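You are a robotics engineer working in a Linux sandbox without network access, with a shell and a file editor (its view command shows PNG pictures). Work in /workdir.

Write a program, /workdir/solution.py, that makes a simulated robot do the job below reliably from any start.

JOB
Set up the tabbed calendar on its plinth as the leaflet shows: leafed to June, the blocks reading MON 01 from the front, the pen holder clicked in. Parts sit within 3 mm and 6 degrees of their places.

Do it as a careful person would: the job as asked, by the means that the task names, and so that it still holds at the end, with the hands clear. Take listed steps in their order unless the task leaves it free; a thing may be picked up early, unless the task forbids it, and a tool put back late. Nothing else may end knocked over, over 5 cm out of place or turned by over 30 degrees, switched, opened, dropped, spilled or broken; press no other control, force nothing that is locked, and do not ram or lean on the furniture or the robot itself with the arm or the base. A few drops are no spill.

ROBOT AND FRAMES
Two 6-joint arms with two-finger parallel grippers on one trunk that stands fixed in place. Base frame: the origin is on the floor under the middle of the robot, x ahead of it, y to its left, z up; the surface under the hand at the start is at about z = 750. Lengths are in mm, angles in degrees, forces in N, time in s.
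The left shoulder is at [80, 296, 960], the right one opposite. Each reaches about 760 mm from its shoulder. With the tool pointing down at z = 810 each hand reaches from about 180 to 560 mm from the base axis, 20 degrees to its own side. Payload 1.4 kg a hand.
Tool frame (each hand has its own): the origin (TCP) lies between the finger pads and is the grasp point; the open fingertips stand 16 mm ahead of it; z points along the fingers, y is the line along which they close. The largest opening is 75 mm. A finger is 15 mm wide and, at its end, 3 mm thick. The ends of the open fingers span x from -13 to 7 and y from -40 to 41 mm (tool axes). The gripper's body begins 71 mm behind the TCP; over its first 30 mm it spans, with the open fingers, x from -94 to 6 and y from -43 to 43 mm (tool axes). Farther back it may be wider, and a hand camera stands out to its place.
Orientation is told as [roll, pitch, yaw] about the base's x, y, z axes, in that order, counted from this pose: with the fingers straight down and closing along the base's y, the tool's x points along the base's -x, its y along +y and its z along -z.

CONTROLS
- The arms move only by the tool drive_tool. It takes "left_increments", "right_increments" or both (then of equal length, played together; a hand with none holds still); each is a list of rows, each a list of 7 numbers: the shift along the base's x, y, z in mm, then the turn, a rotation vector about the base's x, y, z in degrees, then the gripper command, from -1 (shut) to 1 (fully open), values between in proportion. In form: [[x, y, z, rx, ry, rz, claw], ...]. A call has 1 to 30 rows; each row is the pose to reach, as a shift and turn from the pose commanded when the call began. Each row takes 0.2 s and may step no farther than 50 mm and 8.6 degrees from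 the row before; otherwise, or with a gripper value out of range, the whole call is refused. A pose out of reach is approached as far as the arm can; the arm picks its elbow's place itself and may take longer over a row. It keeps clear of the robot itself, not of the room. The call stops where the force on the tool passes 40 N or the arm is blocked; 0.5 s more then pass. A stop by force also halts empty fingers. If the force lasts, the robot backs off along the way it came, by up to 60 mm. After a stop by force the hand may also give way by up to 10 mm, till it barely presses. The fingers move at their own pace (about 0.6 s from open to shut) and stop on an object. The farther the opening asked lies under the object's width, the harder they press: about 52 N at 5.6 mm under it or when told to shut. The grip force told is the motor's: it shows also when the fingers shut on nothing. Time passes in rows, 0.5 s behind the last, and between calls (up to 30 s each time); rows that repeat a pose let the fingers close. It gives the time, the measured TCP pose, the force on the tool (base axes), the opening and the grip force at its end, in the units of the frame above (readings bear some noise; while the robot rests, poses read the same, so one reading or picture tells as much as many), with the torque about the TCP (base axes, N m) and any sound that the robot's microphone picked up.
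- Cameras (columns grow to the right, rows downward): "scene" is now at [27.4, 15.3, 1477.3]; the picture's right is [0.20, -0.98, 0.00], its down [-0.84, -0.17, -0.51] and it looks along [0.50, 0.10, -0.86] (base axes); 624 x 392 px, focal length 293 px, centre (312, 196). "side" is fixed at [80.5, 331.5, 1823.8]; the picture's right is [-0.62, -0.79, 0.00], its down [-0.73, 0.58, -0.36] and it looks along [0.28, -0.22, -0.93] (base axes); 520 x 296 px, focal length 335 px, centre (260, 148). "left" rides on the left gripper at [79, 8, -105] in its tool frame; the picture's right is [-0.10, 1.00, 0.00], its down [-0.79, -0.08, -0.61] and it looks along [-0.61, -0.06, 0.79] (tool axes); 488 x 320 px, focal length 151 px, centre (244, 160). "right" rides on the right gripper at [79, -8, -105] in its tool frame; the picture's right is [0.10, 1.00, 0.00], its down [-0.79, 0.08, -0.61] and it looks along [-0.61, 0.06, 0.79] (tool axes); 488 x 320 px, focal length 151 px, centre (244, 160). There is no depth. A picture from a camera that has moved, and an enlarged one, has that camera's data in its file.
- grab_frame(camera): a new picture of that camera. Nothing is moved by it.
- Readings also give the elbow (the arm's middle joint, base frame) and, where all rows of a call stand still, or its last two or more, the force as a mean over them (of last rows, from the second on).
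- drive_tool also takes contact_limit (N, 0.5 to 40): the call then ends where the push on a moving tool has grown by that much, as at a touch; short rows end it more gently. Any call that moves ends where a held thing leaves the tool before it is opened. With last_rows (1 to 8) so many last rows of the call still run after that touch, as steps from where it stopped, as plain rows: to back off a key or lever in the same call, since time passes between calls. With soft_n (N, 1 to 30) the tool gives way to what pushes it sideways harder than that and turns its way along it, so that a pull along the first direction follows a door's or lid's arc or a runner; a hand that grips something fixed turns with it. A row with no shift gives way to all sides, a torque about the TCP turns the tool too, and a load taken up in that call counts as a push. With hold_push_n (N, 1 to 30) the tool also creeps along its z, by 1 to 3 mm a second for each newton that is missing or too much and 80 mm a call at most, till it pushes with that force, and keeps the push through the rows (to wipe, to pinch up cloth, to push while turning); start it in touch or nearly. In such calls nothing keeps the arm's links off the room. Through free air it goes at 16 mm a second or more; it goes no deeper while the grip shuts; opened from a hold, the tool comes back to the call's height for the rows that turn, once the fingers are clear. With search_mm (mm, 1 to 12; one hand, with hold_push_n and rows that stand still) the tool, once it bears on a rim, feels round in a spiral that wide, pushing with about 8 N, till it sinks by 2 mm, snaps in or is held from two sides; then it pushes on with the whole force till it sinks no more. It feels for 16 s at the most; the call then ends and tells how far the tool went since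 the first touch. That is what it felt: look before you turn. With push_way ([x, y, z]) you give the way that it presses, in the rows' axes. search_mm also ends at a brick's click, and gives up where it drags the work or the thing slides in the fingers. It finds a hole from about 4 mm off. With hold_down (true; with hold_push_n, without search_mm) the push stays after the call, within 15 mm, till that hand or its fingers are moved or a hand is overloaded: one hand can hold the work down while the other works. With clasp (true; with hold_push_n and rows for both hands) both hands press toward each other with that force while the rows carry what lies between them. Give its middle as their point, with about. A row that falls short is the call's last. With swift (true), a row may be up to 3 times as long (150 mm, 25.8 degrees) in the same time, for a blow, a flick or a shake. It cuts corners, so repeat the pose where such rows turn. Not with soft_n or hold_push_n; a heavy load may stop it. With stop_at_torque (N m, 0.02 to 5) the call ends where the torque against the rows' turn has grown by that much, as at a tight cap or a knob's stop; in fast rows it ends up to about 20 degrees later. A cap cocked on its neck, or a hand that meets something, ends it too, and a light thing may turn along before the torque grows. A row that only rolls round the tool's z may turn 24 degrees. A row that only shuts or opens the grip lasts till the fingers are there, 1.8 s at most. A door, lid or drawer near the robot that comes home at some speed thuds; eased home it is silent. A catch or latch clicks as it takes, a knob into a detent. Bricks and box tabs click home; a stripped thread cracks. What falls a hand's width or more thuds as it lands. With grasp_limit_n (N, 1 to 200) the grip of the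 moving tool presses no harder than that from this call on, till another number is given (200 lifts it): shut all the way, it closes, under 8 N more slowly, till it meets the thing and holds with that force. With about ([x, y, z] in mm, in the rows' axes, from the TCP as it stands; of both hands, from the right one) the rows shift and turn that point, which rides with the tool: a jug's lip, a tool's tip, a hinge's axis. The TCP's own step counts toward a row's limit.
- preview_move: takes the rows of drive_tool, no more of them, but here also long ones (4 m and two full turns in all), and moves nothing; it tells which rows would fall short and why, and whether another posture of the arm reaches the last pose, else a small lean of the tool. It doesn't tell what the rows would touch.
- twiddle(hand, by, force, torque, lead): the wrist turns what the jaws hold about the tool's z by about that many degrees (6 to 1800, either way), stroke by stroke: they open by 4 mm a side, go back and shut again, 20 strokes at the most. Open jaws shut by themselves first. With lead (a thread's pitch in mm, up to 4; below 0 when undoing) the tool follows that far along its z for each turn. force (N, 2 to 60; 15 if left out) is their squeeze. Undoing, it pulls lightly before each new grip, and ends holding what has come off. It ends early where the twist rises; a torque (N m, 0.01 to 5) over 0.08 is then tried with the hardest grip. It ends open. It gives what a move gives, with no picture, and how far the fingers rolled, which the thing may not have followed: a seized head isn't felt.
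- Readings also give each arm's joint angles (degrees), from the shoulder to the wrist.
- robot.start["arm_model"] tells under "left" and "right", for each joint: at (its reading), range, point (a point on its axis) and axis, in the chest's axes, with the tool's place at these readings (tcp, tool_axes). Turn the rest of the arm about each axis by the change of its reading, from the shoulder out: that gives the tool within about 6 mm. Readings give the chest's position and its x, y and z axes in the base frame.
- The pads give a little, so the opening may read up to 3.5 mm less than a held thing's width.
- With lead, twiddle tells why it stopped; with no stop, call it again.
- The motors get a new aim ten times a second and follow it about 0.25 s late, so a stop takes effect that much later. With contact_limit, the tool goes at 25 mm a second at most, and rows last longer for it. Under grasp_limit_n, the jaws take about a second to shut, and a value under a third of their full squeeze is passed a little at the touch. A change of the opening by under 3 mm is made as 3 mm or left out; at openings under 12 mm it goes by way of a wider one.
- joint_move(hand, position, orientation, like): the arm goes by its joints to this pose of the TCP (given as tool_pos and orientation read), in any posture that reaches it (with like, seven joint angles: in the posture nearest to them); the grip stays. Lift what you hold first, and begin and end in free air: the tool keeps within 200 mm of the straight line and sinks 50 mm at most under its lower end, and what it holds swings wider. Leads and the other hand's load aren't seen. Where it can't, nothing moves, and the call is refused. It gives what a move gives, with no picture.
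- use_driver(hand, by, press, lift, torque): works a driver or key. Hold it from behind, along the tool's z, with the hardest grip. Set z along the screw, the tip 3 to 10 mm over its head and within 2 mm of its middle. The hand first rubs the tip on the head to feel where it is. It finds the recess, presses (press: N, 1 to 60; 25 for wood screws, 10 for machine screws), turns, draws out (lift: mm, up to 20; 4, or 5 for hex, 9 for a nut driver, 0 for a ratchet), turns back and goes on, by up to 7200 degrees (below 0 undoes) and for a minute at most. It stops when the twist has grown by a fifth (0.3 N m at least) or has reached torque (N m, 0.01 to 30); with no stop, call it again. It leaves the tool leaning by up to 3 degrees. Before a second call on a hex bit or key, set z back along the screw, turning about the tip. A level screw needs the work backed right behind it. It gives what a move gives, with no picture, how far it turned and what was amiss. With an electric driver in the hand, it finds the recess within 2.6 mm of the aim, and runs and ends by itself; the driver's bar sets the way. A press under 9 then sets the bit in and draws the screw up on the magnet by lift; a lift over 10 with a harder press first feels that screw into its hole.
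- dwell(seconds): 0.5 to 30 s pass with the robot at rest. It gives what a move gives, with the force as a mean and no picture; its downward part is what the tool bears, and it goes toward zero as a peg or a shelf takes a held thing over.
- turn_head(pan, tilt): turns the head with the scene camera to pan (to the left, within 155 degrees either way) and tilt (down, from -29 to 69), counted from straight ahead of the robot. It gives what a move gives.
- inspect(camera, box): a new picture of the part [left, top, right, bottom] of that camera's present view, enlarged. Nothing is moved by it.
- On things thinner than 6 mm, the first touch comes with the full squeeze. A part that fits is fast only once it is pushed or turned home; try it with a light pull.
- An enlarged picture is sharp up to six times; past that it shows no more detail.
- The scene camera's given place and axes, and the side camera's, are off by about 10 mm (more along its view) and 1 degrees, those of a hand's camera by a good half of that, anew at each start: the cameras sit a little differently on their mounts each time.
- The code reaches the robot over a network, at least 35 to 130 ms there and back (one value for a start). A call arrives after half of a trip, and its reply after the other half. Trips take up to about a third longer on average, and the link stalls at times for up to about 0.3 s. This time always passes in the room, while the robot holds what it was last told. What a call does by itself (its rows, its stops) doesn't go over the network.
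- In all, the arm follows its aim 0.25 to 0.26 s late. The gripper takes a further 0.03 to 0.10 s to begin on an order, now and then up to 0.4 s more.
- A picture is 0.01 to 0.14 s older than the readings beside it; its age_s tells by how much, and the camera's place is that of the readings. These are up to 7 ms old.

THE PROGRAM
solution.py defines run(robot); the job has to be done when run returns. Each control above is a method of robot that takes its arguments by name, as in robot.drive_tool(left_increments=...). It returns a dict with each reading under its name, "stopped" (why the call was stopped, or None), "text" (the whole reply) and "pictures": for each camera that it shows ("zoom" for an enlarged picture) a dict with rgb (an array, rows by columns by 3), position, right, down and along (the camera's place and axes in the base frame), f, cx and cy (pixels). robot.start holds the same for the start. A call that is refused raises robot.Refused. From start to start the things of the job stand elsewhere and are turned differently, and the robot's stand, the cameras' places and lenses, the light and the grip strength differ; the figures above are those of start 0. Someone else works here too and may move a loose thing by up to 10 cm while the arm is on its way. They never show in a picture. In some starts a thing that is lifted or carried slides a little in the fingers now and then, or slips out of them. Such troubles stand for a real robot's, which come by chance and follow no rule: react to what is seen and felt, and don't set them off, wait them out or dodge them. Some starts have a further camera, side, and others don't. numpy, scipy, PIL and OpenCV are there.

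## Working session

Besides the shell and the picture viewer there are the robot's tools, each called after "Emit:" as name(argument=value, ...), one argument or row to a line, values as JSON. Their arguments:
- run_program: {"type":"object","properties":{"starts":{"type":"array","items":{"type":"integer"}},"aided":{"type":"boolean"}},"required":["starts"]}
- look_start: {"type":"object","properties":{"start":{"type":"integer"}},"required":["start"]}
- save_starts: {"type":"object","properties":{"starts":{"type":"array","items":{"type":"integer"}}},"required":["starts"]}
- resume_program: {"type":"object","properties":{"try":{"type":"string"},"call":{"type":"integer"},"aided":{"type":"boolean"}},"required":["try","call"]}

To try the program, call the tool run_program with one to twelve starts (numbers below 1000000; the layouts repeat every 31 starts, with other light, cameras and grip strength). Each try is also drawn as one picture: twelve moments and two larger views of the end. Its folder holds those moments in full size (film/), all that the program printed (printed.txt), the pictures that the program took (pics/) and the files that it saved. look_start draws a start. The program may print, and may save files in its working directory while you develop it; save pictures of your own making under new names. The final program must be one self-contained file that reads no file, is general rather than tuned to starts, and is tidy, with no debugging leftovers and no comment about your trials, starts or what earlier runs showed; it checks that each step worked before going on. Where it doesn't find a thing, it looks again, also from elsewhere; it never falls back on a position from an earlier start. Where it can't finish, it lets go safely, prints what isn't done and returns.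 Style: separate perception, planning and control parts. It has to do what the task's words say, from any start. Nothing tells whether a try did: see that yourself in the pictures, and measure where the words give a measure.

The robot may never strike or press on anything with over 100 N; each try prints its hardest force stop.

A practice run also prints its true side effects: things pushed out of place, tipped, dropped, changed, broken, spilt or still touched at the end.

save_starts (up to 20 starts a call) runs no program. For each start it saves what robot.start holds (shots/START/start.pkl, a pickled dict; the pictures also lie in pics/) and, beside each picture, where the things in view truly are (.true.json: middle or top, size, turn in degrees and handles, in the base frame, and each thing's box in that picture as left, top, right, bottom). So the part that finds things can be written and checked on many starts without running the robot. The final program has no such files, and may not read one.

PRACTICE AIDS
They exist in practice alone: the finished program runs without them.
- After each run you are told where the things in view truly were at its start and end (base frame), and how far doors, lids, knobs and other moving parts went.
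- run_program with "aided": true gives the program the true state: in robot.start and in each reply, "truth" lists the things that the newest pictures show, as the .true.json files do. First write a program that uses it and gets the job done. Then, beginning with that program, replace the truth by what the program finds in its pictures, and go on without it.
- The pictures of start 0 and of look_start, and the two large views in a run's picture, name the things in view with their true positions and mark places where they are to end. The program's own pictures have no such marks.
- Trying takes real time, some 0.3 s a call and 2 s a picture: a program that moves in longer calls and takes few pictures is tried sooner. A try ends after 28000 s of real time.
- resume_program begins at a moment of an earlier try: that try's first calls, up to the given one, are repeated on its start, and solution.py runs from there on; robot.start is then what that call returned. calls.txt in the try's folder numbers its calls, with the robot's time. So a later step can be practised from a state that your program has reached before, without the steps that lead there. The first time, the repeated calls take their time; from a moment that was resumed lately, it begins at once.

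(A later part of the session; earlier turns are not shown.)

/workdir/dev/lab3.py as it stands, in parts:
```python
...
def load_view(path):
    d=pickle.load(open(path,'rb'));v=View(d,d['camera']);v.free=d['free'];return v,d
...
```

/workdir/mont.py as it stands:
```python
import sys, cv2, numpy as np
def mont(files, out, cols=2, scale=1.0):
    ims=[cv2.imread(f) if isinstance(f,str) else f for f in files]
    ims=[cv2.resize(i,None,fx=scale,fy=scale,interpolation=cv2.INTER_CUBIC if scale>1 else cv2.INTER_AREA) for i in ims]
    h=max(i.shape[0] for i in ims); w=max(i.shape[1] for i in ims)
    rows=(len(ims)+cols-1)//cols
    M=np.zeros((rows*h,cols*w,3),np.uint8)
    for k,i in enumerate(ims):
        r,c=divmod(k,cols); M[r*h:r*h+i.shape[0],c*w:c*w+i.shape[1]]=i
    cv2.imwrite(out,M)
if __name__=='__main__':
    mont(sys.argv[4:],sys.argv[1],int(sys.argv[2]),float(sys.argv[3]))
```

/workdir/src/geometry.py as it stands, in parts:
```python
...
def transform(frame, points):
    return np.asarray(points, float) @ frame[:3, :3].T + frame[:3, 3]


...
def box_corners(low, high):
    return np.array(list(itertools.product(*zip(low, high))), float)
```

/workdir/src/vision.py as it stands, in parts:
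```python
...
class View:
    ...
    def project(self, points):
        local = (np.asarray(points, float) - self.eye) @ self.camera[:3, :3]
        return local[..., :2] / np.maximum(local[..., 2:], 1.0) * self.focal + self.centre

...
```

```bash
cd /workdir && for s in 14 11 16 17 19 3 6 9; do echo "== $s"; grep -B2 "put_in_holder/glide" runs/051_start$s/trace.txt | grep -v "open_to\|^--" | sed -E 's/ +/ /g; s/\[ /[/g' | cut -c1-130; done; grep -h "^## touched\|^## hover holder\|did not sink" runs/051_start*/log.txt | sed -E 's/ +/ /g; s/\[ /[/g' | cut -c1-150
```

```text
== 14
445 543.3 r 1 settle/settle/send2 [449.1, -30.6, 917.3] [0.8, -28.1, -5.5] w 8.8 54.1 F [-3.5, -2.2, -1.4] 
 settled True [-0.4 0.2 -0.5 0.1 0.1 0. ]
446 546.3 r 12 put_in_holder/glide/send2 [459.5, -28.3, 906.2] [1.7, -29.0, -5.9] w 8.8 54.3 F [0.9, 2.1, 6.4] 
464 565.4 r 1 settle/settle/send2 [448.0, -28.9, 918.5] [0.6, -27.8, -5.3] w 8.8 54.3 F [-1.4, -3.3, -0.5] 
 settled True [0.5 0. -0.7 0.2 -0.3 -0. ]
465 568.3 r 12 put_in_holder/glide/send2 [459.8, -26.8, 906.9] [1.7, -29.1, -5.6] w 8.8 54.3 F [1.9, 2.3, 8.3] 
484 588.2 r 1 settle/settle/send2 [447.8, -31.5, 919.0] [1.1, -28.2, -6.0] w 8.8 54.4 F [-1.7, -1.5, -1.4] 
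 settled True [0.4 0.6 -0.9 -0.1 -0.1 0.3]
485 591.1 r 12 put_in_holder/glide/send2 [456.9, -29.8, 897.8] [1.1, -28.8, -5.5] w 8.8 53.7 F [-0.3, 0.2, 1.2] 
488 595.3 r 11 put_in_holder/glide/send2 [456.6, -29.7, 870.3] [1.0, -28.6, -5.4] w 9.5 6.6 F [0.8, -0.2, 1.1] 
== 11
414 503.1 r 1 settle/settle/send2 [409.9, -87.2, 922.2] [1.0, -18.3, 73.9] w 8.9 55.6 F [-2.8, -1.2, -1.8] 
 settled True [-0.3 0.6 -0.2 -0. 0.1 0.5]
415 506.1 r 12 put_in_holder/glide/send2 [411.6, -78.4, 896.0] [1.4, -18.3, 74.0] w 8.9 56.4 F [0.4, 1.1, 0.1] 
418 509.8 r 9 put_in_holder/glide/send2 [411.7, -77.4, 871.4] [1.5, -18.4, 74.2] w 9.2 6.1 F [2.4, 0.1, 4.5] 
== 16
457 577.4 r 1 settle/settle/send2 [366.6, -49.7, 919.0] [0.2, -12.0, 13.6] w 8.6 57.1 F [-0.5, -0.3, -1.2] 
 settled True [-0. 0.2 0.9 0. -0. -0. ]
458 580.2 r 11 put_in_holder/glide/send2 [371.9, -46.5, 896.2] [0.0, -12.0, 13.7] w 8.6 57.4 F [0.2, 0.1, 0.6] 
461 584.3 r 10 put_in_holder/glide/send2 [373.8, -46.6, 871.7] [0.2, -12.2, 13.4] w 9.6 5.4 F [1.2, 1.3, 4.0] 
== 17
401 495.0 r 1 bring/glide/send2 [399.1, -201.1, 923.6] [2.8, -17.4, 70.7] w 8.9 51.3 F [0.7, 0.5, 1.1] 
 settled True [-0. -0.5 -0. -0.1 -0.2 0. ]
402 497.8 r 11 put_in_holder/glide/send2 [400.9, -194.0, 898.6] [2.9, -17.7, 70.5] w 8.9 51.3 F [0.2, 0.4, 1.3] 
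405 501.6 r 9 put_in_holder/glide/send2 [400.0, -193.5, 873.4] [2.8, -17.9, 70.6] w 9.5 5.8 F [-0.4, 0.1, 1.5] 
== 19
440 577.1 r 1 settle/settle/send2 [451.0, -219.0, 915.0] [-6.9, -28.2, -39.2] w 8.8 54.2 F [-2.9, -1.6, -0.7] 
 settled True [0.6 -0.2 -0.3 0.2 -0.3 -0.2]
441 580.0 r 12 put_in_holder/glide/send2 [456.6, -223.4, 887.2] [-6.9, -27.8, -39.5] w 8.8 54.3 F [0.7, 0.4, 0.9] 
444 583.4 r 9 put_in_holder/glide/send2 [457.7, -224.3, 867.5] [-6.8, -28.3, -39.6] w 9.6 7.3 F [-0.3, 0.3, 3.9] 
== 3
433 547.2 r 1 settle/settle/send2 [442.6, -85.9, 926.7] [1.7, -24.8, -16.3] w 8.8 60.3 F [1.6, 0.8, -0.1] 
 settled True [-0. 0.1 -0.1 -0.3 0.2 -0.2]
434 550.3 r 12 put_in_holder/glide/send2 [451.5, -86.6, 900.8] [1.3, -24.9, -16.3] w 8.8 60.7 F [-3.3, -3.9, -0.4] 
437 554.2 r 9 put_in_holder/glide/send2 [452.5, -87.8, 877.1] [1.3, -24.9, -16.5] w 9.4 7.3 F [1.7, 0.1, 3.3] 
== 6
350 431.8 r 1 settle/settle/send2 [439.4, -91.6, 922.4] [1.3, -23.7, -16.9] w 8.8 53.5 F [1.9, 0.7, 1.4] 
 settled True [0.3 -0.4 -0.4 0. 0. 0.2]
351 434.8 r 12 put_in_holder/glide/send2 [447.7, -94.2, 897.9] [1.2, -23.9, -16.6] w 8.8 53.0 F [0.6, 0.7, 1.0] 
354 438.8 r 10 put_in_holder/glide/send2 [448.5, -94.2, 873.6] [1.2, -23.9, -16.7] w 9.6 6.6 F [1.1, 0.5, 2.6] 
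== 9
410 508.1 r 1 settle/settle/send2 [406.9, -115.0, 921.0] [-0.5, -16.8, 79.1] w 8.8 49.5 F [0.0, -0.2, 0.0] 
 settled True [-0. -0.6 -0.2 -0.2 0.3 -0.2]
411 511.2 r 12 put_in_holder/glide/send2 [408.6, -108.6, 896.3] [-0.4, -16.8, 78.7] w 8.8 50.2 F [1.2, 1.7, 1.1] 
414 514.9 r 10 put_in_holder/glide/send2 [408.4, -108.0, 871.5] [-0.3, -16.6, 78.7] w 9.6 5.7 F [2.0, -0.4, 3.9] 
## hover holder right true-believed [2.7 2.9 -0.8] tilt 15 15 toolz [-0.2 0.2 -1. ] grip [0.2 0.1 -1.7 0.1 0.7 0. ] call 361
## touched true-believed [3.4 2.7 -0.7] shift [0.1 -0.3 0.5] call 363
## hover holder right true-believed [-1.1 6. -8.3] tilt 15 15 toolz [-0.2 0.5 -0.8] grip [3.5 0.4 -6. -0.2 -0.1 -0. ] call 399
## touched true-believed [4.4 -6.9 0.1] shift [-15.3 -3.4 7.8] call 401
## hover holder right true-believed [-0.7 -0.5 0.3] tilt 15 15 toolz [-0.2 0.2 -1. ] grip [-0.2 -0.2 -0.2 0.3 0.5 0. ] call 400
## touched true-believed [0.6 -0.1 0.5] shift [0. -0. 0.] call 402
## hover holder right true-believed [2.4 1.6 -1.1] tilt 16 15 toolz [-0.1 0.3 -1. ] grip [-0.3 0.2 -1.2 0. -0.5 0. ] call 327
## touched true-believed [4.1 1.8 -0.7] shift [-0.6 0.6 1.3] call 329
## TROUBLE seat_holder the pen holder did not sink into its hole call 340 t 436.1 [36.1, 17.9]
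## hover holder right true-believed [1.1 1.5 1.2] tilt 13 14 toolz [-0.2 -0.1 -1. ] grip [-0.5 0.2 -1.1 0.1 -0.5 -0. ] call 356
## touched true-believed [0.6 1.2 -0.6] shift [0.1 -0.2 -0.6] call 358
## hover holder right true-believed [-6.7 -0.1 -2.8] tilt 15 15 toolz [-0.4 0.2 -0.9] grip [0.4 0.2 -2.8 -0. -1. 0. ] call 393
## touched true-believed [-2.2 -1.3 0.2] shift [-0.9 -4.8 3.9] call 395
## hover holder right true-believed [-2.6 -3.5 0.8] tilt 15 14 toolz [0.1 0.4 -0.9] grip [-2.4 0. 0.6 -0. -2.4 -0. ] call 358
## touched true-believed [-3.1 -4.1 -1.2] shift [0. -0. -0.] call 360
## TROUBLE seat_holder the pen holder did not sink into its hole call 372 t 475.7 [0.0, 17.9]
## hover holder right true-believed [0.9 -1.8 -0.8] tilt 17 16 toolz [0.5 0.5 -0.8] grip [-2.5 0.1 0.6 -0. -2.6 0. ] call 387
## touched true-believed [-0.3 -3.4 -1.4] shift [-1.2 1.1 0.6] call 389
## hover holder right true-believed [-2.3 -2.7 0.1] tilt 16 15 toolz [0.1 0.5 -0.9] grip [-2.3 -0.2 -0.1 0.1 -1.8 -0. ] call 305
## touched true-believed [-1.8 -2.7 -0.9] shift [0.4 -0.2 -0.3] call 307
## hover holder right true-believed [1.5 0.7 0.1] tilt 16 15 toolz [-0.1 0.2 -1. ] grip [0.9 0.2 -1.9 -0.2 1.6 -0. ] call 355
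## touched true-believed [-0.2 0.3 -0.3] shift [-0. 0.1 -0.1] call 357
```

```bash
cd /workdir && for s in 11 14 3 19; do echo == $s; grep -m1 -B6 "## hover holder" runs/051_start$s/log.txt | sed -E 's/ +/ /g; s/\[ /[/g' | cut -c1-140; done; f=""; for s in 11 14 3; do n=$(ls runs/051_start$s/dbg_*sight_plinth_past_holder.png | head -2); m=$(echo $n | sed -E 's/.*start[0-9]+\/dbg_0*([0-9]+)_sight.* .*/\1/'); f="$f $(ls runs/051_start$s/dbg_$(printf %03d $((m-1)))*) $n"; done; python3 mont.py /tmp/a.png 3 0.85 $f
```

```text
== 11
 [104] sight_base 0.8 32 [-4.1 1.3 -1.4 -0. 0.6 0.1] sp [0.1 0.4 0.5]
 [105] sight_rod_holder 0.64 33 [-0.8 0.8 0.1 0.3 0.6 0. ] sp [0.2 0.2 0.4]
 [106] measure_grip 0.84 16 [-0.2 -0.2 -1.6 0. -0.5 -0. ] sp [0.2 0.2 0.4]
 [107] measure_grip 0.79 15 [0. -0. -0.1 0.1 -0.2 0. ] sp [0.2 0.2 0.4]
 [108] sight_plinth_past_holder 0.7 66 [-3.1 -0.1 -2.4 0.1 -0.2 0.2] sp [0.2 0.1 0.8]
 [109] sight_plinth_past_holder 0.87 56 [1.3 0.4 0.2 -0. -0.1 -0.3] sp [0.2 0.1 0.4]
## hover holder right true-believed [2.7 2.9 -0.8] tilt 15 15 toolz [-0.2 0.2 -1. ] grip [0.2 0.1 -1.7 0.1 0.7 0. ] call 361
== 14
 [124] sight_base 0.92 35 [1.7 -0.4 -1. -0. -0.4 -0.2] sp [0.1 0.1 0.2]
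 [125] sight_rod_holder 0.63 32 [1.3 0.1 -0.3 -0.6 1.3 -0. ] sp [0.3 0.1 0.3]
 [126] measure_grip 0.71 19 [0. -0.2 -6.9 -0.2 -0.1 0.1] sp [0.2 0.2 0.2]
 [127] measure_grip 0.75 18 [0.1 -0.1 -0. 0. 0.2 -0. ] sp [0.2 0.2 0.2]
 [128] sight_plinth_past_holder 0.88 93 [4.9 -1.7 -1.8 0.4 -2.9 0.4] sp [0.5 0.2 0.8]
 [129] sight_plinth_past_holder 0.83 92 [3.6 -0.8 0.4 0.1 -0.3 -0.2] sp [0.4 0.1 0.4]
## hover holder right true-believed [-1.1 6. -8.3] tilt 15 15 toolz [-0.2 0.5 -0.8] grip [3.5 0.4 -6. -0.2 -0.1 -0. ] call 399
== 3
 [102] sight_base 0.99 42 [-1. -1. -1.3 -0.6 -0.1 -0.1] sp [0.1 0.1 0.2]
 [103] sight_rod_holder 0.71 37 [1.3 0.1 0.9 -0.2 -1.5 -0. ] sp [0.3 0.1 0.3]
 [104] measure_grip 0.83 24 [-0.5 0.1 1. 0. 2. -0. ] sp [0.2 0.1 0.3]
 [105] measure_grip 0.72 21 [0. -0.2 0.1 -0. 0.5 0. ] sp [0.2 0.1 0.3]
 [106] sight_plinth_past_holder 0.74 55 [-2.5 -1.3 -0. 0.2 0.1 0.5] sp [0.4 0.2 1.1]
 [107] sight_plinth_past_holder 0.65 41 [0.2 -0.2 0. 0.1 -0. -0. ] sp [0.3 0.1 0.4]
## hover holder right true-believed [-2.6 -3.5 0.8] tilt 15 14 toolz [0.1 0.4 -0.9] grip [-2.4 0. 0.6 -0. -2.4 -0. ] call 358
== 19
 [114] sight_base 0.99 41 [-8.2 0.6 4.9 -0.5 -0.7 0.2] sp [0.1 0.1 0.2]
 [115] sight_rod_holder 0.73 38 [1.1 0.1 1.3 0.1 -1.8 -0. ] sp [0.2 0.1 0.3]
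 [116] measure_grip 0.72 17 [-0.2 -0.1 -3. 0. 0.8 -0. ] sp [0.2 0.2 0.3]
 [117] measure_grip 0.72 18 [0. -0.1 0.1 -0. 0.3 0. ] sp [0.2 0.2 0.3]
 [118] sight_plinth_past_holder 0.64 57 [-0.5 3.6 -0.1 0.3 -0.1 0.2] sp [0.2 0.2 0.6]
 [119] sight_plinth_past_holder 0.66 58 [-0.8 -0.6 -0.3 0.3 0.1 -0. ] sp [0.2 0.2 0.4]
## hover holder right true-believed [-6.7 -0.1 -2.8] tilt 15 15 toolz [-0.4 0.2 -0.9] grip [0.4 0.2 -2.8 -0. -1. 0. ] call 393
```

View /tmp/a.png

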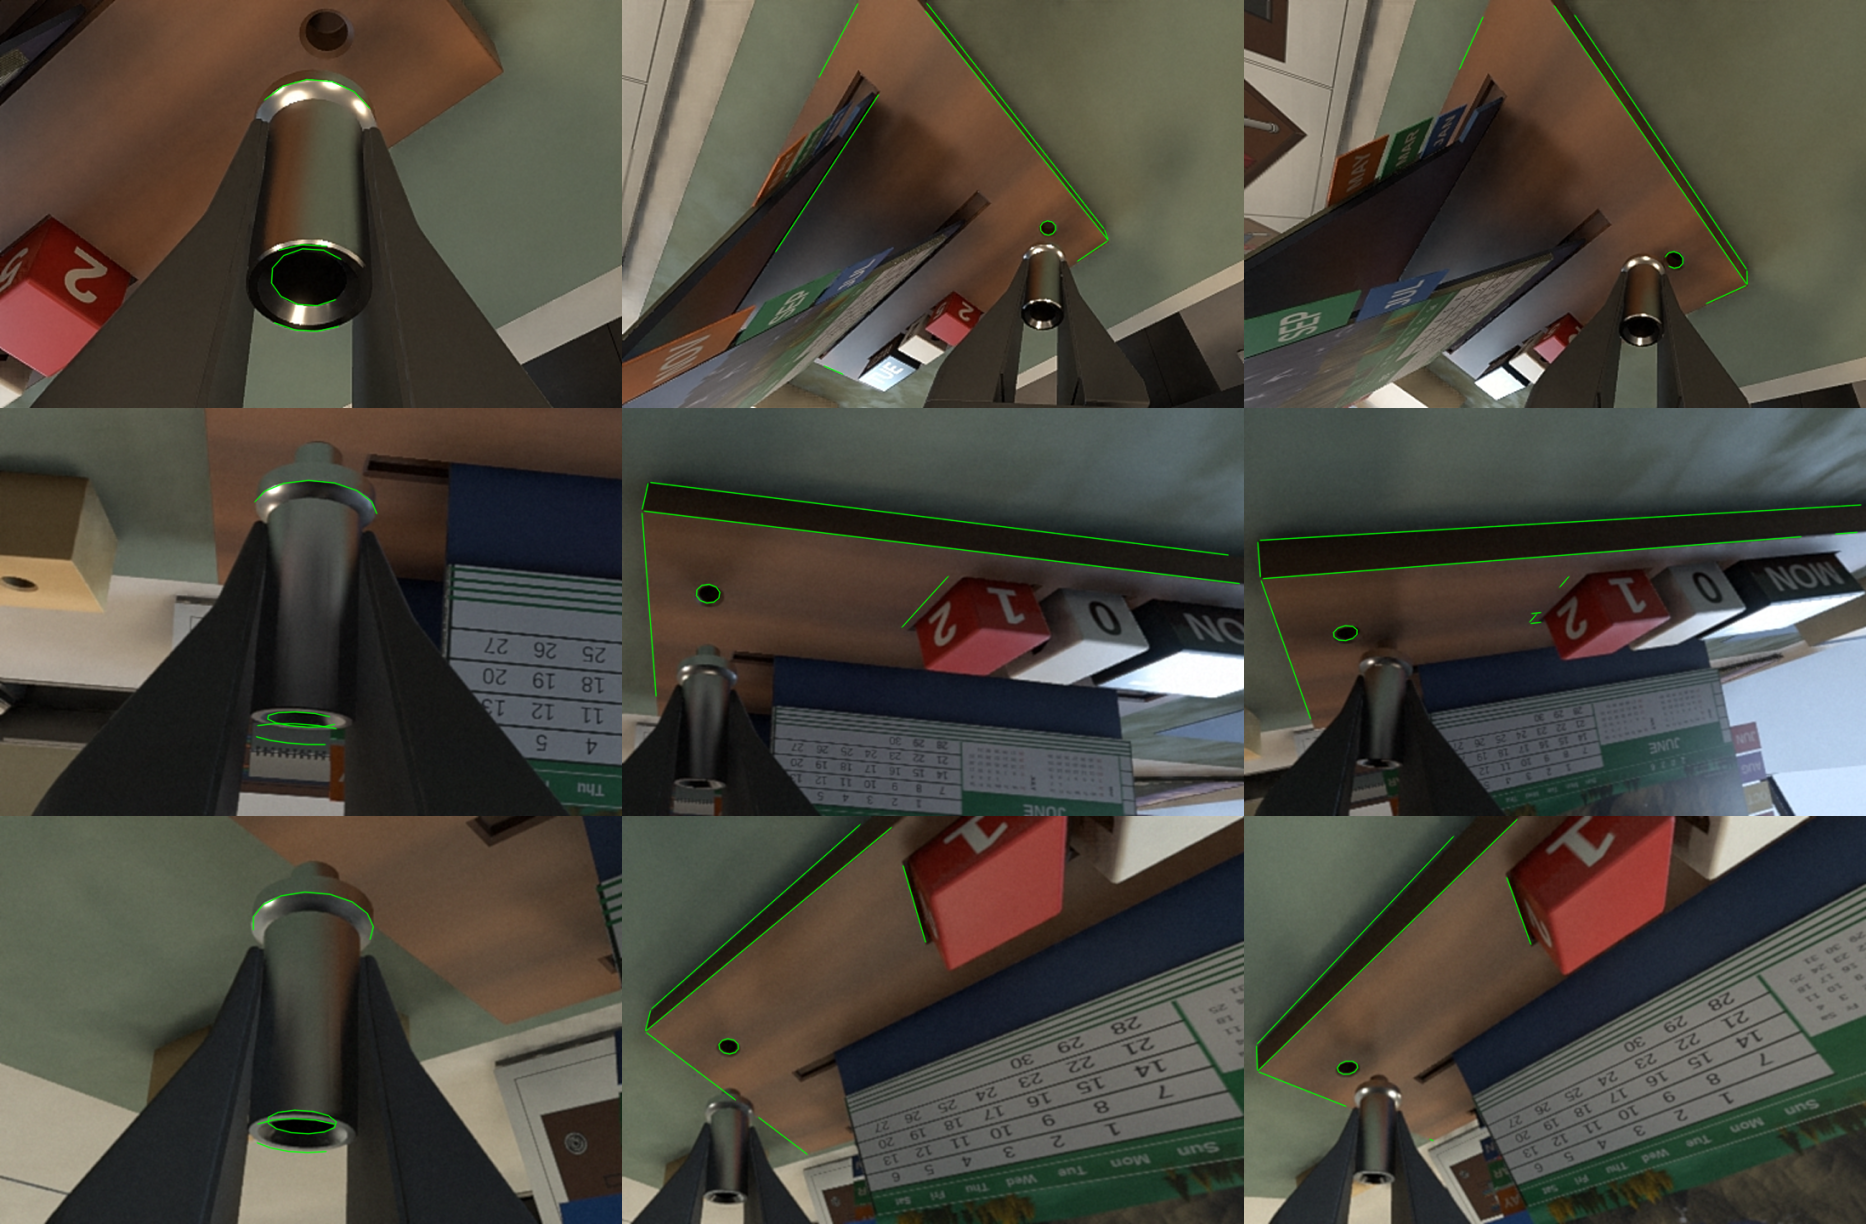

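```bash
cd /workdir && cat > dev/hprof.py <<'E'
from lab3 import *
import warnings,glob;warnings.simplefilter('ignore')
def rings(im,v,T,prof,box,s,col):
    for z,r in prof:
        p=v.project(transform(T,[[r*np.cos(a),r*np.sin(a),z] for a in np.linspace(0,2*np.pi,25)]))
        for q in p: cv2.circle(im,tuple(((q-box)*s-.5).round().astype(int)),1,col,-1)
def crop(v,T,prof,size=(420,600)):
    px=v.project(transform(T,box_corners([-14,-14,-3],[14,14,59])));lo,hi=px.min(0),px.max(0);s=min(np.array(size)/(hi-lo));box=(lo+hi)/2-np.array(size)/2/s
    M=np.array([[s,0,-box[0]*s+s/2-.5],[0,s,-box[1]*s+s/2-.5]]);im=cv2.warpAffine((255*(v.rgb[:,:,::-1]/255)**.7).astype(np.uint8),M,size,flags=cv2.INTER_CUBIC);rings(im,v,T,prof,box,s,(0,0,255));return im
if __name__=='__main__':
    ims=[]
    for s in(14,3,19,11):
        r=f'runs/051_start{s}';n=int(sorted(glob.glob(r+'/dbg_*sight_plinth_past_holder.png'))[0].split('dbg_')[1][:3])
        v,d=load_view(f'{r}/view_{n-2:03d}.pkl');ims.append(crop(v,d['guess'],[(0,5),(10,12),(14,12),(56,9)]))
    for s in(14,3,19,11):
        r=f'runs/051_start{s}';n=int(sorted(glob.glob(r+'/dbg_*sight_plinth_past_holder.png'))[0].split('dbg_')[1][:3])
        v,d=load_view(f'{r}/view_{n-3:03d}.pkl');ims.append(crop(v,d['guess'],[(10,12),(14,12),(56,9)]))
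    cv2.imwrite('/tmp/a.png',np.vstack([np.hstack(ims[:4]),np.hstack(ims[4:])]))
E
./py dev/hprof.py
```

```text
(no output)
```

View /tmp/a.png

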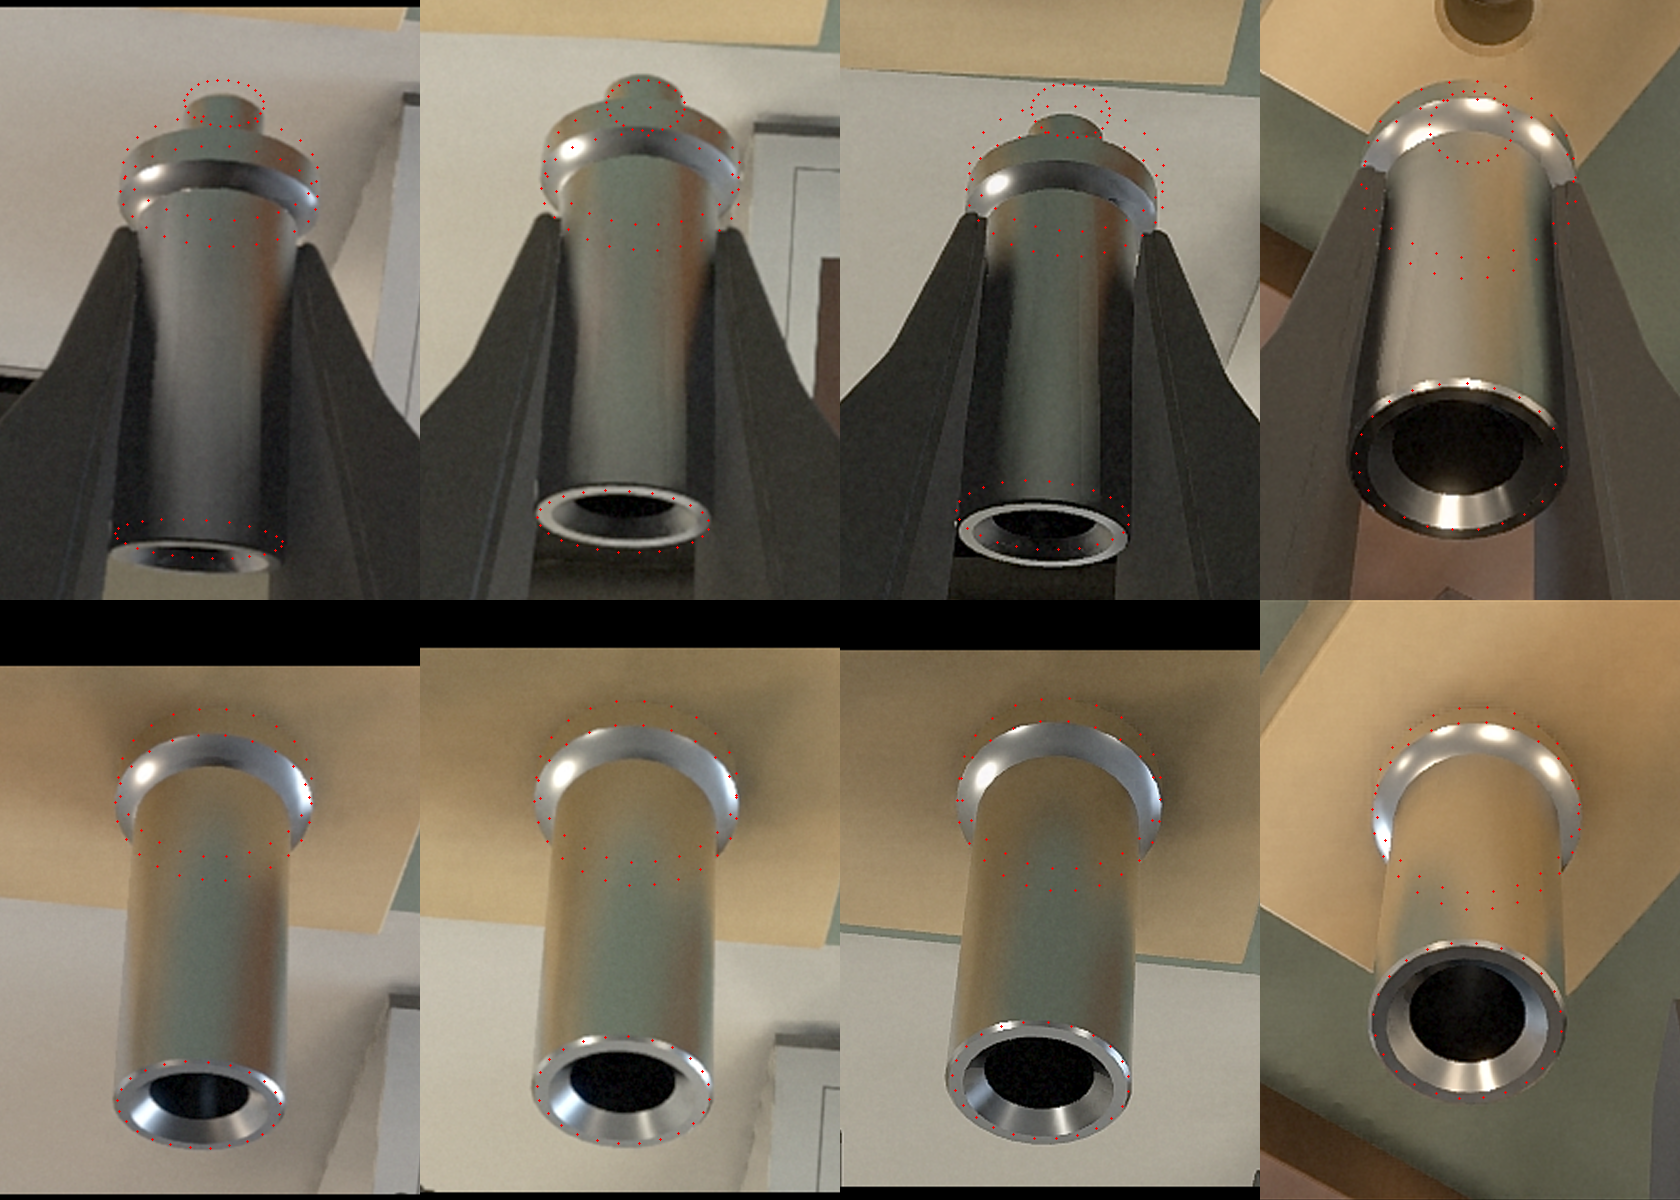

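```bash
cd /workdir && ./rs && cat solution.py && wc -l src/*.py && ls runs | tail -20 && ls dev
```

```text
import sys; sys.path.insert(0,'/workdir/dev')
from lab3 import *
   313 src/arms.py
   107 src/cell.py
   108 src/eyes.py
   127 src/geometry.py
   498 src/job.py
   299 src/parts.py
   366 src/plans.py
   186 src/room.py
   219 src/survey.py
   405 src/vision.py
  2628 total
049_start2
049_start3
049_start4
049_start6
049_start7
049_start8
049_start9
050_start7
051_start10
051_start11
051_start14
051_start16
051_start17
051_start18
051_start19
051_start3
051_start6
051_start9
052_start10
053_start16
__pycache__
base.py
blockset.py
crop.py
driver_blocks.py
driver_full.py
grips.py
hprof.py
kin.py
lab.py
lab2.py
lab3.py
mdl0.py
mock.py
off.py
offroom.py
offsurvey.py
spread.py
util.py
wrap.py
```

```bash
cd /workdir && cat src/parts.py
```

```text
from vision import *
# ======================================================================
# The parts: their sizes, and edge models of them
# ======================================================================
PAD_TOP = 755.0
PLINTH_TOP = 773.0

# Plinth frame: origin in the middle of its top, x to its right, y to its back.
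PLINTH_LOW, PLINTH_HIGH = np.array([-162.5, -90, -18]), np.array([162.5, 90, 0])
PLINTH_CORNERS = box_corners(PLINTH_LOW, PLINTH_HIGH)
RECESS_DEPTH = 5.0
GROOVES = np.array([[-17.6, -8.1, 0], [-17.6, 72.0, 0]])
GROOVE_SIZE = np.array([268.8, 11.6])
POCKETS = {"weekday": np.array([-79.6, -62.4, 0]), "white": np.array([-22.7, -62.4, 0]),
           "red": np.array([18.3, -62.4, 0])}
HOLE = np.array([134.1, -53.4, 0])

# Block frames: origin in the middle, z up; the weekday block reads MON from -y.
BLOCK_SIZES = {"weekday": np.array([62.0, 30, 30]), "white": np.full(3, 30.0), "red": np.full(3, 30.0)}
BEVELS = {"weekday": 0.9, "white": 0.2, "red": 0.9}

# Calendar frame: origin in the middle of the ring axis, x to the right, y from foot to rings,
# z out of the front page.
HALF_WIDTH, FOOT, PAGE_FOOT = 109.0, -171.4, -138.5
TAB_END, TAB_PITCH, TAB_HEIGHT = 133.0, 21.43, 20.1
EAR_END, EAR_TOP = 128.5, -144.5
FRONT_FACE, BACK_FACE = -1.8, -7.0
HINGE, SPREAD = np.array([0, -8, -4.4]), 27.7
CALENDAR_BOX = ([-TAB_END, FOOT, BACK_FACE], [TAB_END, 7, 5])
BACK_BOARD_BOX = ([-TAB_END, FOOT - HINGE[1], -8], [TAB_END, 0, 1])
BACK_BOARD = offset(*HINGE) @ pose(rx(SPREAD))
STANDING = offset(*GROOVES[0] - [0, 0.2, RECESS_DEPTH]) @ pose(rx(90 - SPREAD / 2)) @ offset(0, -FOOT, 3)
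TENT_CORNERS = np.r_[box_corners(*CALENDAR_BOX), transform(BACK_BOARD, box_corners(*BACK_BOARD_BOX))]
JUNE = 5
TAB_COLOURS = np.array([[48, 98, 175], [118, 68, 160], [52, 142, 92],
                        [205, 168, 42], [215, 105, 52], [178, 48, 55]], float)

# Holder, pen and rack frames: origin in the middle of the underside, z up.
SHAPES = {"plinth": [(PLINTH_LOW, PLINTH_HIGH)], "calendar": [CALENDAR_BOX],
          "riser": [([-80, -140, -45], [80, -25, BACK_FACE - 1])],
          "rack": [([-55, -25, 0], [55, 25, 34])],
          "holder": [([-12, -12, 0], [12, 12, 14]), ([-9, -9, 14], [9, 9, 56])],
          "pen": [([-5, -5, 0], [5, 5, 134])],
          **{name: [(-size / 2, size / 2)] for name, size in BLOCK_SIZES.items()}}

PEG_RADIUS, PEG_LENGTH, BORE_DEPTH = 5.0, 10.0, 40.0
RACK_PLACES = {"holder": offset(-28, 0, 24), "pen": offset(30, 0, 5)}
SUNK_LENGTHS = {("holder", "rack"): 10, ("holder", "plinth"): 10, ("pen", "rack"): 36, ("pen", "plinth"): 50}
ROD_PLAY = {("holder", "rack"): (1, 1, 0.7, 0.7, 0.7, 0.1), ("holder", "plinth"): (0.5, 0.5, 0.5, 3, 3, 0.1),
            ("pen", "rack"): (1, 1, 0.7, 2, 2, 0.1), ("pen", "plinth"): (0.8, 0.8, 0.5, 3, 3, 0.1)}

# Where the loose parts are to end, in the plinth's frame.
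SEATS = {**{name: offset(*pocket + 9.3 * Z) for name, pocket in POCKETS.items()},
         "holder": offset(*HOLE - PEG_LENGTH * Z), "pen": offset(*HOLE + 6 * Z)}

PAD_CORNERS = np.array([[-430.0, -160, 0], [430, -160, 0], [430, 160, 0], [-430, 160, 0]])
PAD_THICKNESS = 5.0
PATCHES = {"pad": Patch([0, 0, 0], [860, 320], [-0.135, -0.045, -0.55], [0.06, 0.07, 0.3]),
           "plinth": Patch([0, 0, 0], [325, 180], [0.23, -0.15, -0.7], [0.08, 0.09, 0.35]),
           "calendar": Patch([0, -155, 0], [218, 33], [-0.35, 0.45, -0.8], [0.14, 0.14, 0.3]),
           "rack": Patch([0, 0, 26], [110, 54], [0.19, -0.34, -0.45], [0.08, 0.1, 0.35]),
           "weekday": Patch([0, 0, 7], [62, 36], [-0.045, 0.06, -1.35], [0.06, 0.06, 0.35]),
           "white": Patch([0, 0, 15], [28, 28], [-0.03, 0.045, 0.25], [0.05, 0.05, 0.14]),
           "red": Patch([0, 0, 8], [32, 32], [0.9, 0, -0.8], [0.25, 0.15, 0.4])}

PAD_TINT = unit([-1, -0.7, -0.9])
WOOD_TINT = unit([1, -1, 0])
BOARD_TINT = unit([-1, -0.2, 1.2])


def chroma(colour):
    return unit(colour - np.mean(colour, -1, keepdims=True))


def pad_edges():
    """The pad's outline against the desk; in front, that is its lower edge."""
    edges = Edges(25)
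    for k, inward in enumerate((Y, -X, -Y, X)):
        edges.rim(PAD_CORNERS[[k, (k + 1) % 4]] - (k == 0) * PAD_THICKNESS * Z, Z, inward, PAD_TINT)
    return edges


def add_recess(edges, centre, size):
    """The rim of a rectangular recess, and the foot of each wall that can be seen."""
    corners = centre + np.array([[-1, -1, 0], [1, -1, 0], [1, 1, 0], [-1, 1, 0]]) * np.r_[size, 0] / 2
    for k, wall in enumerate((Y, -X, -Y, X)):
        a, b = corners[k], corners[(k + 1) % 4]
        sunk = 2.2 * wall - 4.7 * Z
        edges.line(a, b, (Z, wall), wall - Z, DARKER, trim=1.5)
        edges.line(a, b, (Z, -wall), wall, DARKER, trim=1.5)
        edges.line(a + sunk, b + sunk, (wall - 0.15 * Z, (size[1 - k % 2] - 2) * Z - 5 * wall), Z, DARKER, trim=2.5)


def plinth_edges(piece):
    edges = Edges(piece).box(PLINTH_LOW, PLINTH_HIGH, WOOD_TINT, crease=DARKER)
    for groove in GROOVES:
        add_recess(edges, groove, GROOVE_SIZE)
    for name, pocket in POCKETS.items():
        add_recess(edges, pocket, BLOCK_SIZES[name][:2] + [3.5, 4.2])
    return edges.add(Edges().ring(-0.8, 5.5, DARKER, count=10), offset(*HOLE))


def page_height(month, y):
    return 1 + (3.7 - 0.42 * month) * y / PAGE_FOOT


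def tab_corners(month):
    """The corners of a month's tab (January is 0) while its leaf lies on the front board."""
    side = 1 - 2 * (month % 2)
    low = PAGE_FOOT + month // 2 * TAB_PITCH
    corners = np.array([[HALF_WIDTH, low, 0], [TAB_END, low, 0],
                        [TAB_END, low + TAB_HEIGHT, 0], [HALF_WIDTH, low + TAB_HEIGHT, 0]]) * [side, 1, 1]
    corners[:, 2] = page_height(month, corners[:, 1])
    return corners


def calendar_edges(first_month=0):
    """The front of the calendar, with the leaves from this month on."""
    edges = Edges(15)
    span = np.array([-X, X]) * HALF_WIDTH
    edges.line(*span + [0, FOOT, FRONT_FACE], (Z, Y), Y, BOARD_TINT)
    edges.line(*span + [0, FOOT, FRONT_FACE], (Z, -Y), Y, BOARD_TINT)
    if first_month == 0:
        edges.rim(span + Z, Z, -Y, LIGHTER)
        edges.rim(span + [0, -74.7, 3.0], Z, Y, LIGHTER)
        edges.rim([[-100, -99.6, 3.7], [-3, -99.6, 3.7]], Z, -Y, LIGHTER)
        edges.rim([[1, -86.0, 3.3], [105, -86.0, 3.3]], Z, -Y, LIGHTER)
    for month in range(first_month, 12):
        corners = tab_corners(month)
        for k in range(4):
            a, b = corners[k], corners[(k + 1) % 4]
            edges.rim([a, b], Z, unit(corners.mean(0) - (a + b) / 2), chroma(TAB_COLOURS[month % 6]))
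    return edges


def ear_edges():
    """The left ear of the back board, in that board's frame."""
    corners = np.array([[-HALF_WIDTH, EAR_TOP, 0], [-EAR_END, EAR_TOP, 0], [-EAR_END, FOOT, 0], [-60, FOOT, 0]]) - HINGE[1] * Y
    edges = Edges(7)
    for k, inward in enumerate((-Y, X, Y)):
        edges.rim(corners[k:k + 2], Z, inward, BOARD_TINT)
    return edges


def spread_of(view, calendar):
    """How far (degrees) the back board is swung out, as its left ear shows past the front board."""
    for box in (([-HALF_WIDTH, FOOT, -3], [HALF_WIDTH, 0, 0]), ([-TAB_END, PAGE_FOOT, 0], [TAB_END, 0, 4])):
        view.hide(transform(calendar, box_corners(*box)), 1)
    angles = np.arange(0, SPREAD + 3, 0.25)
    scores = rank_poses(view, ear_edges(), [calendar @ offset(*HINGE) @ pose(rx(angle)) for angle in angles], 0.7)
    return float(angles[scores.argmax()])


def tab_square(month):
    corners = tab_corners(month)
    return pose(rx(-1.5), corners.mean(0) + np.sign(corners[0, 0]) * X)


def printed_calendar(view, frame, month):
    """The calendar's front at this month, with the print that a view shows of its tabs and its page."""
    tabs = [tab_square(each) for each in range(month, 12)]
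    page = [pose(rx(-1.5), [x, y, page_height(month, y)]) for x in range(-96, 97, 16) for y in range(-126, -15, 15)]
    squares = np.array(tabs + page)
    patterns = flat_pictures(view, frame @ squares, Prints.HALF)
    grain = [cv2.cornerMinEigenVal(pattern.mean(-1), 13)[Prints.HALF, Prints.HALF] for pattern in patterns[len(tabs):]]
    chosen = [*range(len(tabs)), *len(tabs) + np.argsort(grain)[-45:]]
    model = calendar_edges(month)
    model.prints = Prints(squares[chosen], [patterns[k] for k in chosen])
    return model


def tab_shows(view, prints, frame, month):
    """Whether a month's tab, with its colour and its name, lies in front."""
    tab = prints[month:month + 1]
    likeness = max((found[2] for found in tab.matches(view, frame, 2)), default=0)
    colour = flat_pictures(view, frame @ tab.squares, Prints.HALF)[0].mean((0, 1))
    return likeness > 0.6 and chroma(colour) @ chroma(tab.patterns[0].mean((0, 1))) > 0.85


# Letters as strokes between the points of a 9 x 9 grid. A face is given by its turn from the
# block's top, its text, the height and middle of that text, and each letter's middle and width.
STROKES = {"0": "30 11 04 17 38 58 77 84 71 50 30", "1": "06 48 40,00 80", "2": "06 17 38 58 77 86 75 22 00 80",
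           "3": "07 38 58 87 86 54 34,54 83 81 50 30 01", "5": "78 18 04 35 55 84 82 71 50 30 01",
           "7": "08 88 87 54 30", "M": "00 08 18 40 78 88 80", "N": "00 08 80 88", "T": "08 88,48 40",
           "U": "08 03 11 30 50 71 83 88", "E": "88 08 00 80,04 74", "W": "08 20 48 60 88",
           "D": "00 08 48 77 84 71 40 00", "O": "30 11 04 17 38 58 77 84 71 50 30"}
SIDES = [rz(90 * k) @ rx(90) for k in range(4)]
FACES = {"weekday": [(SIDES[0], "MON", 13.6, 2.0, [(-14.7, 13.5), (0.7, 13.7), (15.6, 11.7)]),
                     (np.eye(3), "TUE", 15.6, 2.0, [(-15.4, 13.2), (-0.6, 13.0), (15.1, 12.5)]),
                     (SIDES[2], "WED", 13.6, 2.0, [(-13.7, 18.5), (1.9, 10.7), (14.9, 11.0)])],
         **{name: [(side, digit, 17.0, 2.2, [(0, 12)]) for side, digit in zip(SIDES, digits)]
            for name, digits in (("white", "0123"), ("red", "1257"))}}
BLOCK_COLOURS = {"weekday": np.array([30.0, 30, 32]), "white": np.array([210.0, 208, 200]), "red": np.array([170.0, 40, 42])}
CLEAR_READING = 0.2
BLOCK_TINTS = {"weekday": DARKER, "white": PLAIN, "red": chroma(BLOCK_COLOURS["red"])}


def block_lettering(name):
    ink = np.full(3, 25.0 if name == "white" else 210.0) - BLOCK_COLOURS[name]
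    squares, patterns = [], []
    for rotation, text, height, level, places in FACES[name]:
        face = np.zeros((8 * 31, 8 * 63), np.float32)
        for letter, (middle, width) in zip(text, places):
            for stroke in STROKES[letter].split(","):
                points = np.array([[int(x), int(y)] for x, y in stroke.split()]) / 8 - 0.5
                points = points * [width - 3, height - 3] + [31.5 + middle, 15.5 + level]
                cv2.polylines(face, [np.int32(8 * points)], False, 1, 24)
        face = cv2.GaussianBlur(cv2.resize(face, (63, 31), interpolation=cv2.INTER_AREA), (0, 0), 0.8)
        for x in (round(middle) for middle, _ in places):
            squares.append(pose(rotation) @ offset(x, 2, 15))
            patterns.append(np.float32(face[8:27, 22 + x:41 + x, None] * ink))
    return Prints(squares, patterns)


def block_symmetries(name):
    """The turns that leave a block's outline as it is; no turn comes first."""
    turns = sorted(Rotation.create_group("O").as_matrix().round(), key=np.trace, reverse=True)
    return [pose(each) for each in turns if np.allclose(np.abs(each) @ BLOCK_SIZES[name], BLOCK_SIZES[name])]


def block_edges(name, glaring=False):
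    """A bevelled block. Of two faces that show, the squarer one gives the edge between them.

    A glaring face ends at the bevel, and need not have the block's tint.
    """
    edges = Edges(6)
    for face, other in itertools.permutations(np.r_[np.eye(3), -np.eye(3)], 2):
        if face @ other == 0:
            ends = (face + other + np.outer((1, -1), np.cross(face, other))) * BLOCK_SIZES[name] / 2
            inset, tint = (BEVELS[name] * other, PLAIN) if glaring else (0.3 * (face + other), BLOCK_TINTS[name])
            edges.line(*ends - inset, (face, -other), -other, tint, trim=1.1)
            edges.line(*ends - BEVELS[name] * other, (other, face - other), -other, PLAIN, trim=1.1)
    return edges


def locate_block(view, name, guess, doubt, floor):
    """Fits a block's outline above the height floor, and reads from its lettering which way it lies.

    Gives the fit, and how strongly the lettering speaks for it.
    """
    lettering = BLOCK_LETTERING[name]

    def read(frame):
        scores = [sum(max(likeness - 0.55, -0.25) * min(facing / 0.3, 1)
                      for _, _, likeness, facing in lettering.matches(view, frame @ each, 1))
                  for each in BLOCK_SYMMETRIES[name]]
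        best = int(np.argmax(scores)) if max(scores) > scores[0] + 0.1 and max(scores) > 0.1 else 0
        prior, frame = (each @ BLOCK_SYMMETRIES[name][best] for each in (guess, frame))
        outlines = [EDGES[name], GLARING_EDGES[name]][:1 + (scores[best] > CLEAR_READING)]
        fits = [fit_pose([(view, each.above(prior, floor)), (view, lettering)], prior, doubt, (1.5, 1), frame) for each in outlines]
        return (fits[0] if fits[0].support > fits[-1].support - 0.1 else fits[-1]), scores[best]

    starts = locate(view, EDGES[name].above(guess, floor), guess, doubt), fit_pose([(view, lettering)], guess, doubt, (9, 5, 3), guess)
    return max((read(start.frame) for start in starts), key=lambda each: each[0].support + each[1] / 3)


def holder_edges():
    edges = Edges(8).tube(16, 54, 9.1, PLAIN).ring(55.6, 9.1, PLAIN).ring(53, 6.0, DARKER, count=12)
    return edges.ring(12, 12, PLAIN, facing=X + 0.3 * Z)


def pen_edges():
    edges = Edges(10).tube(12, 59, 4.8, DARKER).tube(66, 126, 5, DARKER).ring(134, 3.3, DARKER, facing=Z - X, count=8)
    for height, side in ((60, Z), (65, -Z)):
        edges.ring(height, 5.1, unit([1, 0.7, 0]), facing=X, side=side, count=12)
    return edges


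# Tool frame. The outline of the finger on the +y side, with y counted from its pad.
FINGER_INNER = np.array([[-10.3, 0.8, 13.8], [-18.0, 0.8, 5.8], [-24.5, 0.8, -3.2],
                         [-31.6, 0.8, -15.2], [-39.3, 0.8, -27.2], [-43.0, 0.8, -33.2]])
FINGER_OUTER = np.array([[4.4, 2.5, 14.8], [4.4, 4.0, 6.8], [4.3, 5.9, -3.2], [4.6, 7.5, -13.2],
                         [4.9, 11.5, -23.2], [4.8, 15.8, -33.2], [4.7, 20.1, -43.2]])
FINGER_HULL = np.array([[5, 0, 16], [-11, 0, 16], [5, 3, 16], [5, 8, -13], [5, 28, -60],
                        [5, 0, -60], [-25, 0, -3], [-60, 0, -58], [-60, 28, -60]], float)
FINGERTIP = np.array([-3.0, 0, 16])


def finger_points(points, side, opening):
    return (points + [0, opening / 2, 0]) * [1, side, 1]


def finger_edges(opening):
    edges = Edges(6)
    for side in (1, -1):
        edges.rim(finger_points(FINGER_INNER, side, opening), [3, 0, -4], side * Y, DARKER, trim=0.3)
        edges.rim(finger_points(FINGER_OUTER, side, opening), [3, 0, -4], -side * Y, DARKER, trim=0.3)
    return edges


EDGES = {"plinth": plinth_edges(14), "calendar": calendar_edges(0), "holder": holder_edges(), "pen": pen_edges(),
         "rack": Edges(10).box(*SHAPES["rack"][0], unit([1, 0.3, -1.2]), crease=DARKER),
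         **{name: block_edges(name) for name in BLOCK_SIZES}}
FINE_PLINTH_EDGES = plinth_edges(7)
PLINTH_WITH_HOLDER = plinth_edges(7).add(EDGES["holder"], SEATS["holder"])
GLARING_EDGES = {name: block_edges(name, glaring=True) for name in BLOCK_SIZES}
BLOCK_LETTERING = {name: block_lettering(name) for name in BLOCK_SIZES}
BLOCK_SYMMETRIES = {name: block_symmetries(name) for name in BLOCK_SIZES}
PAD_EDGES = pad_edges()
```

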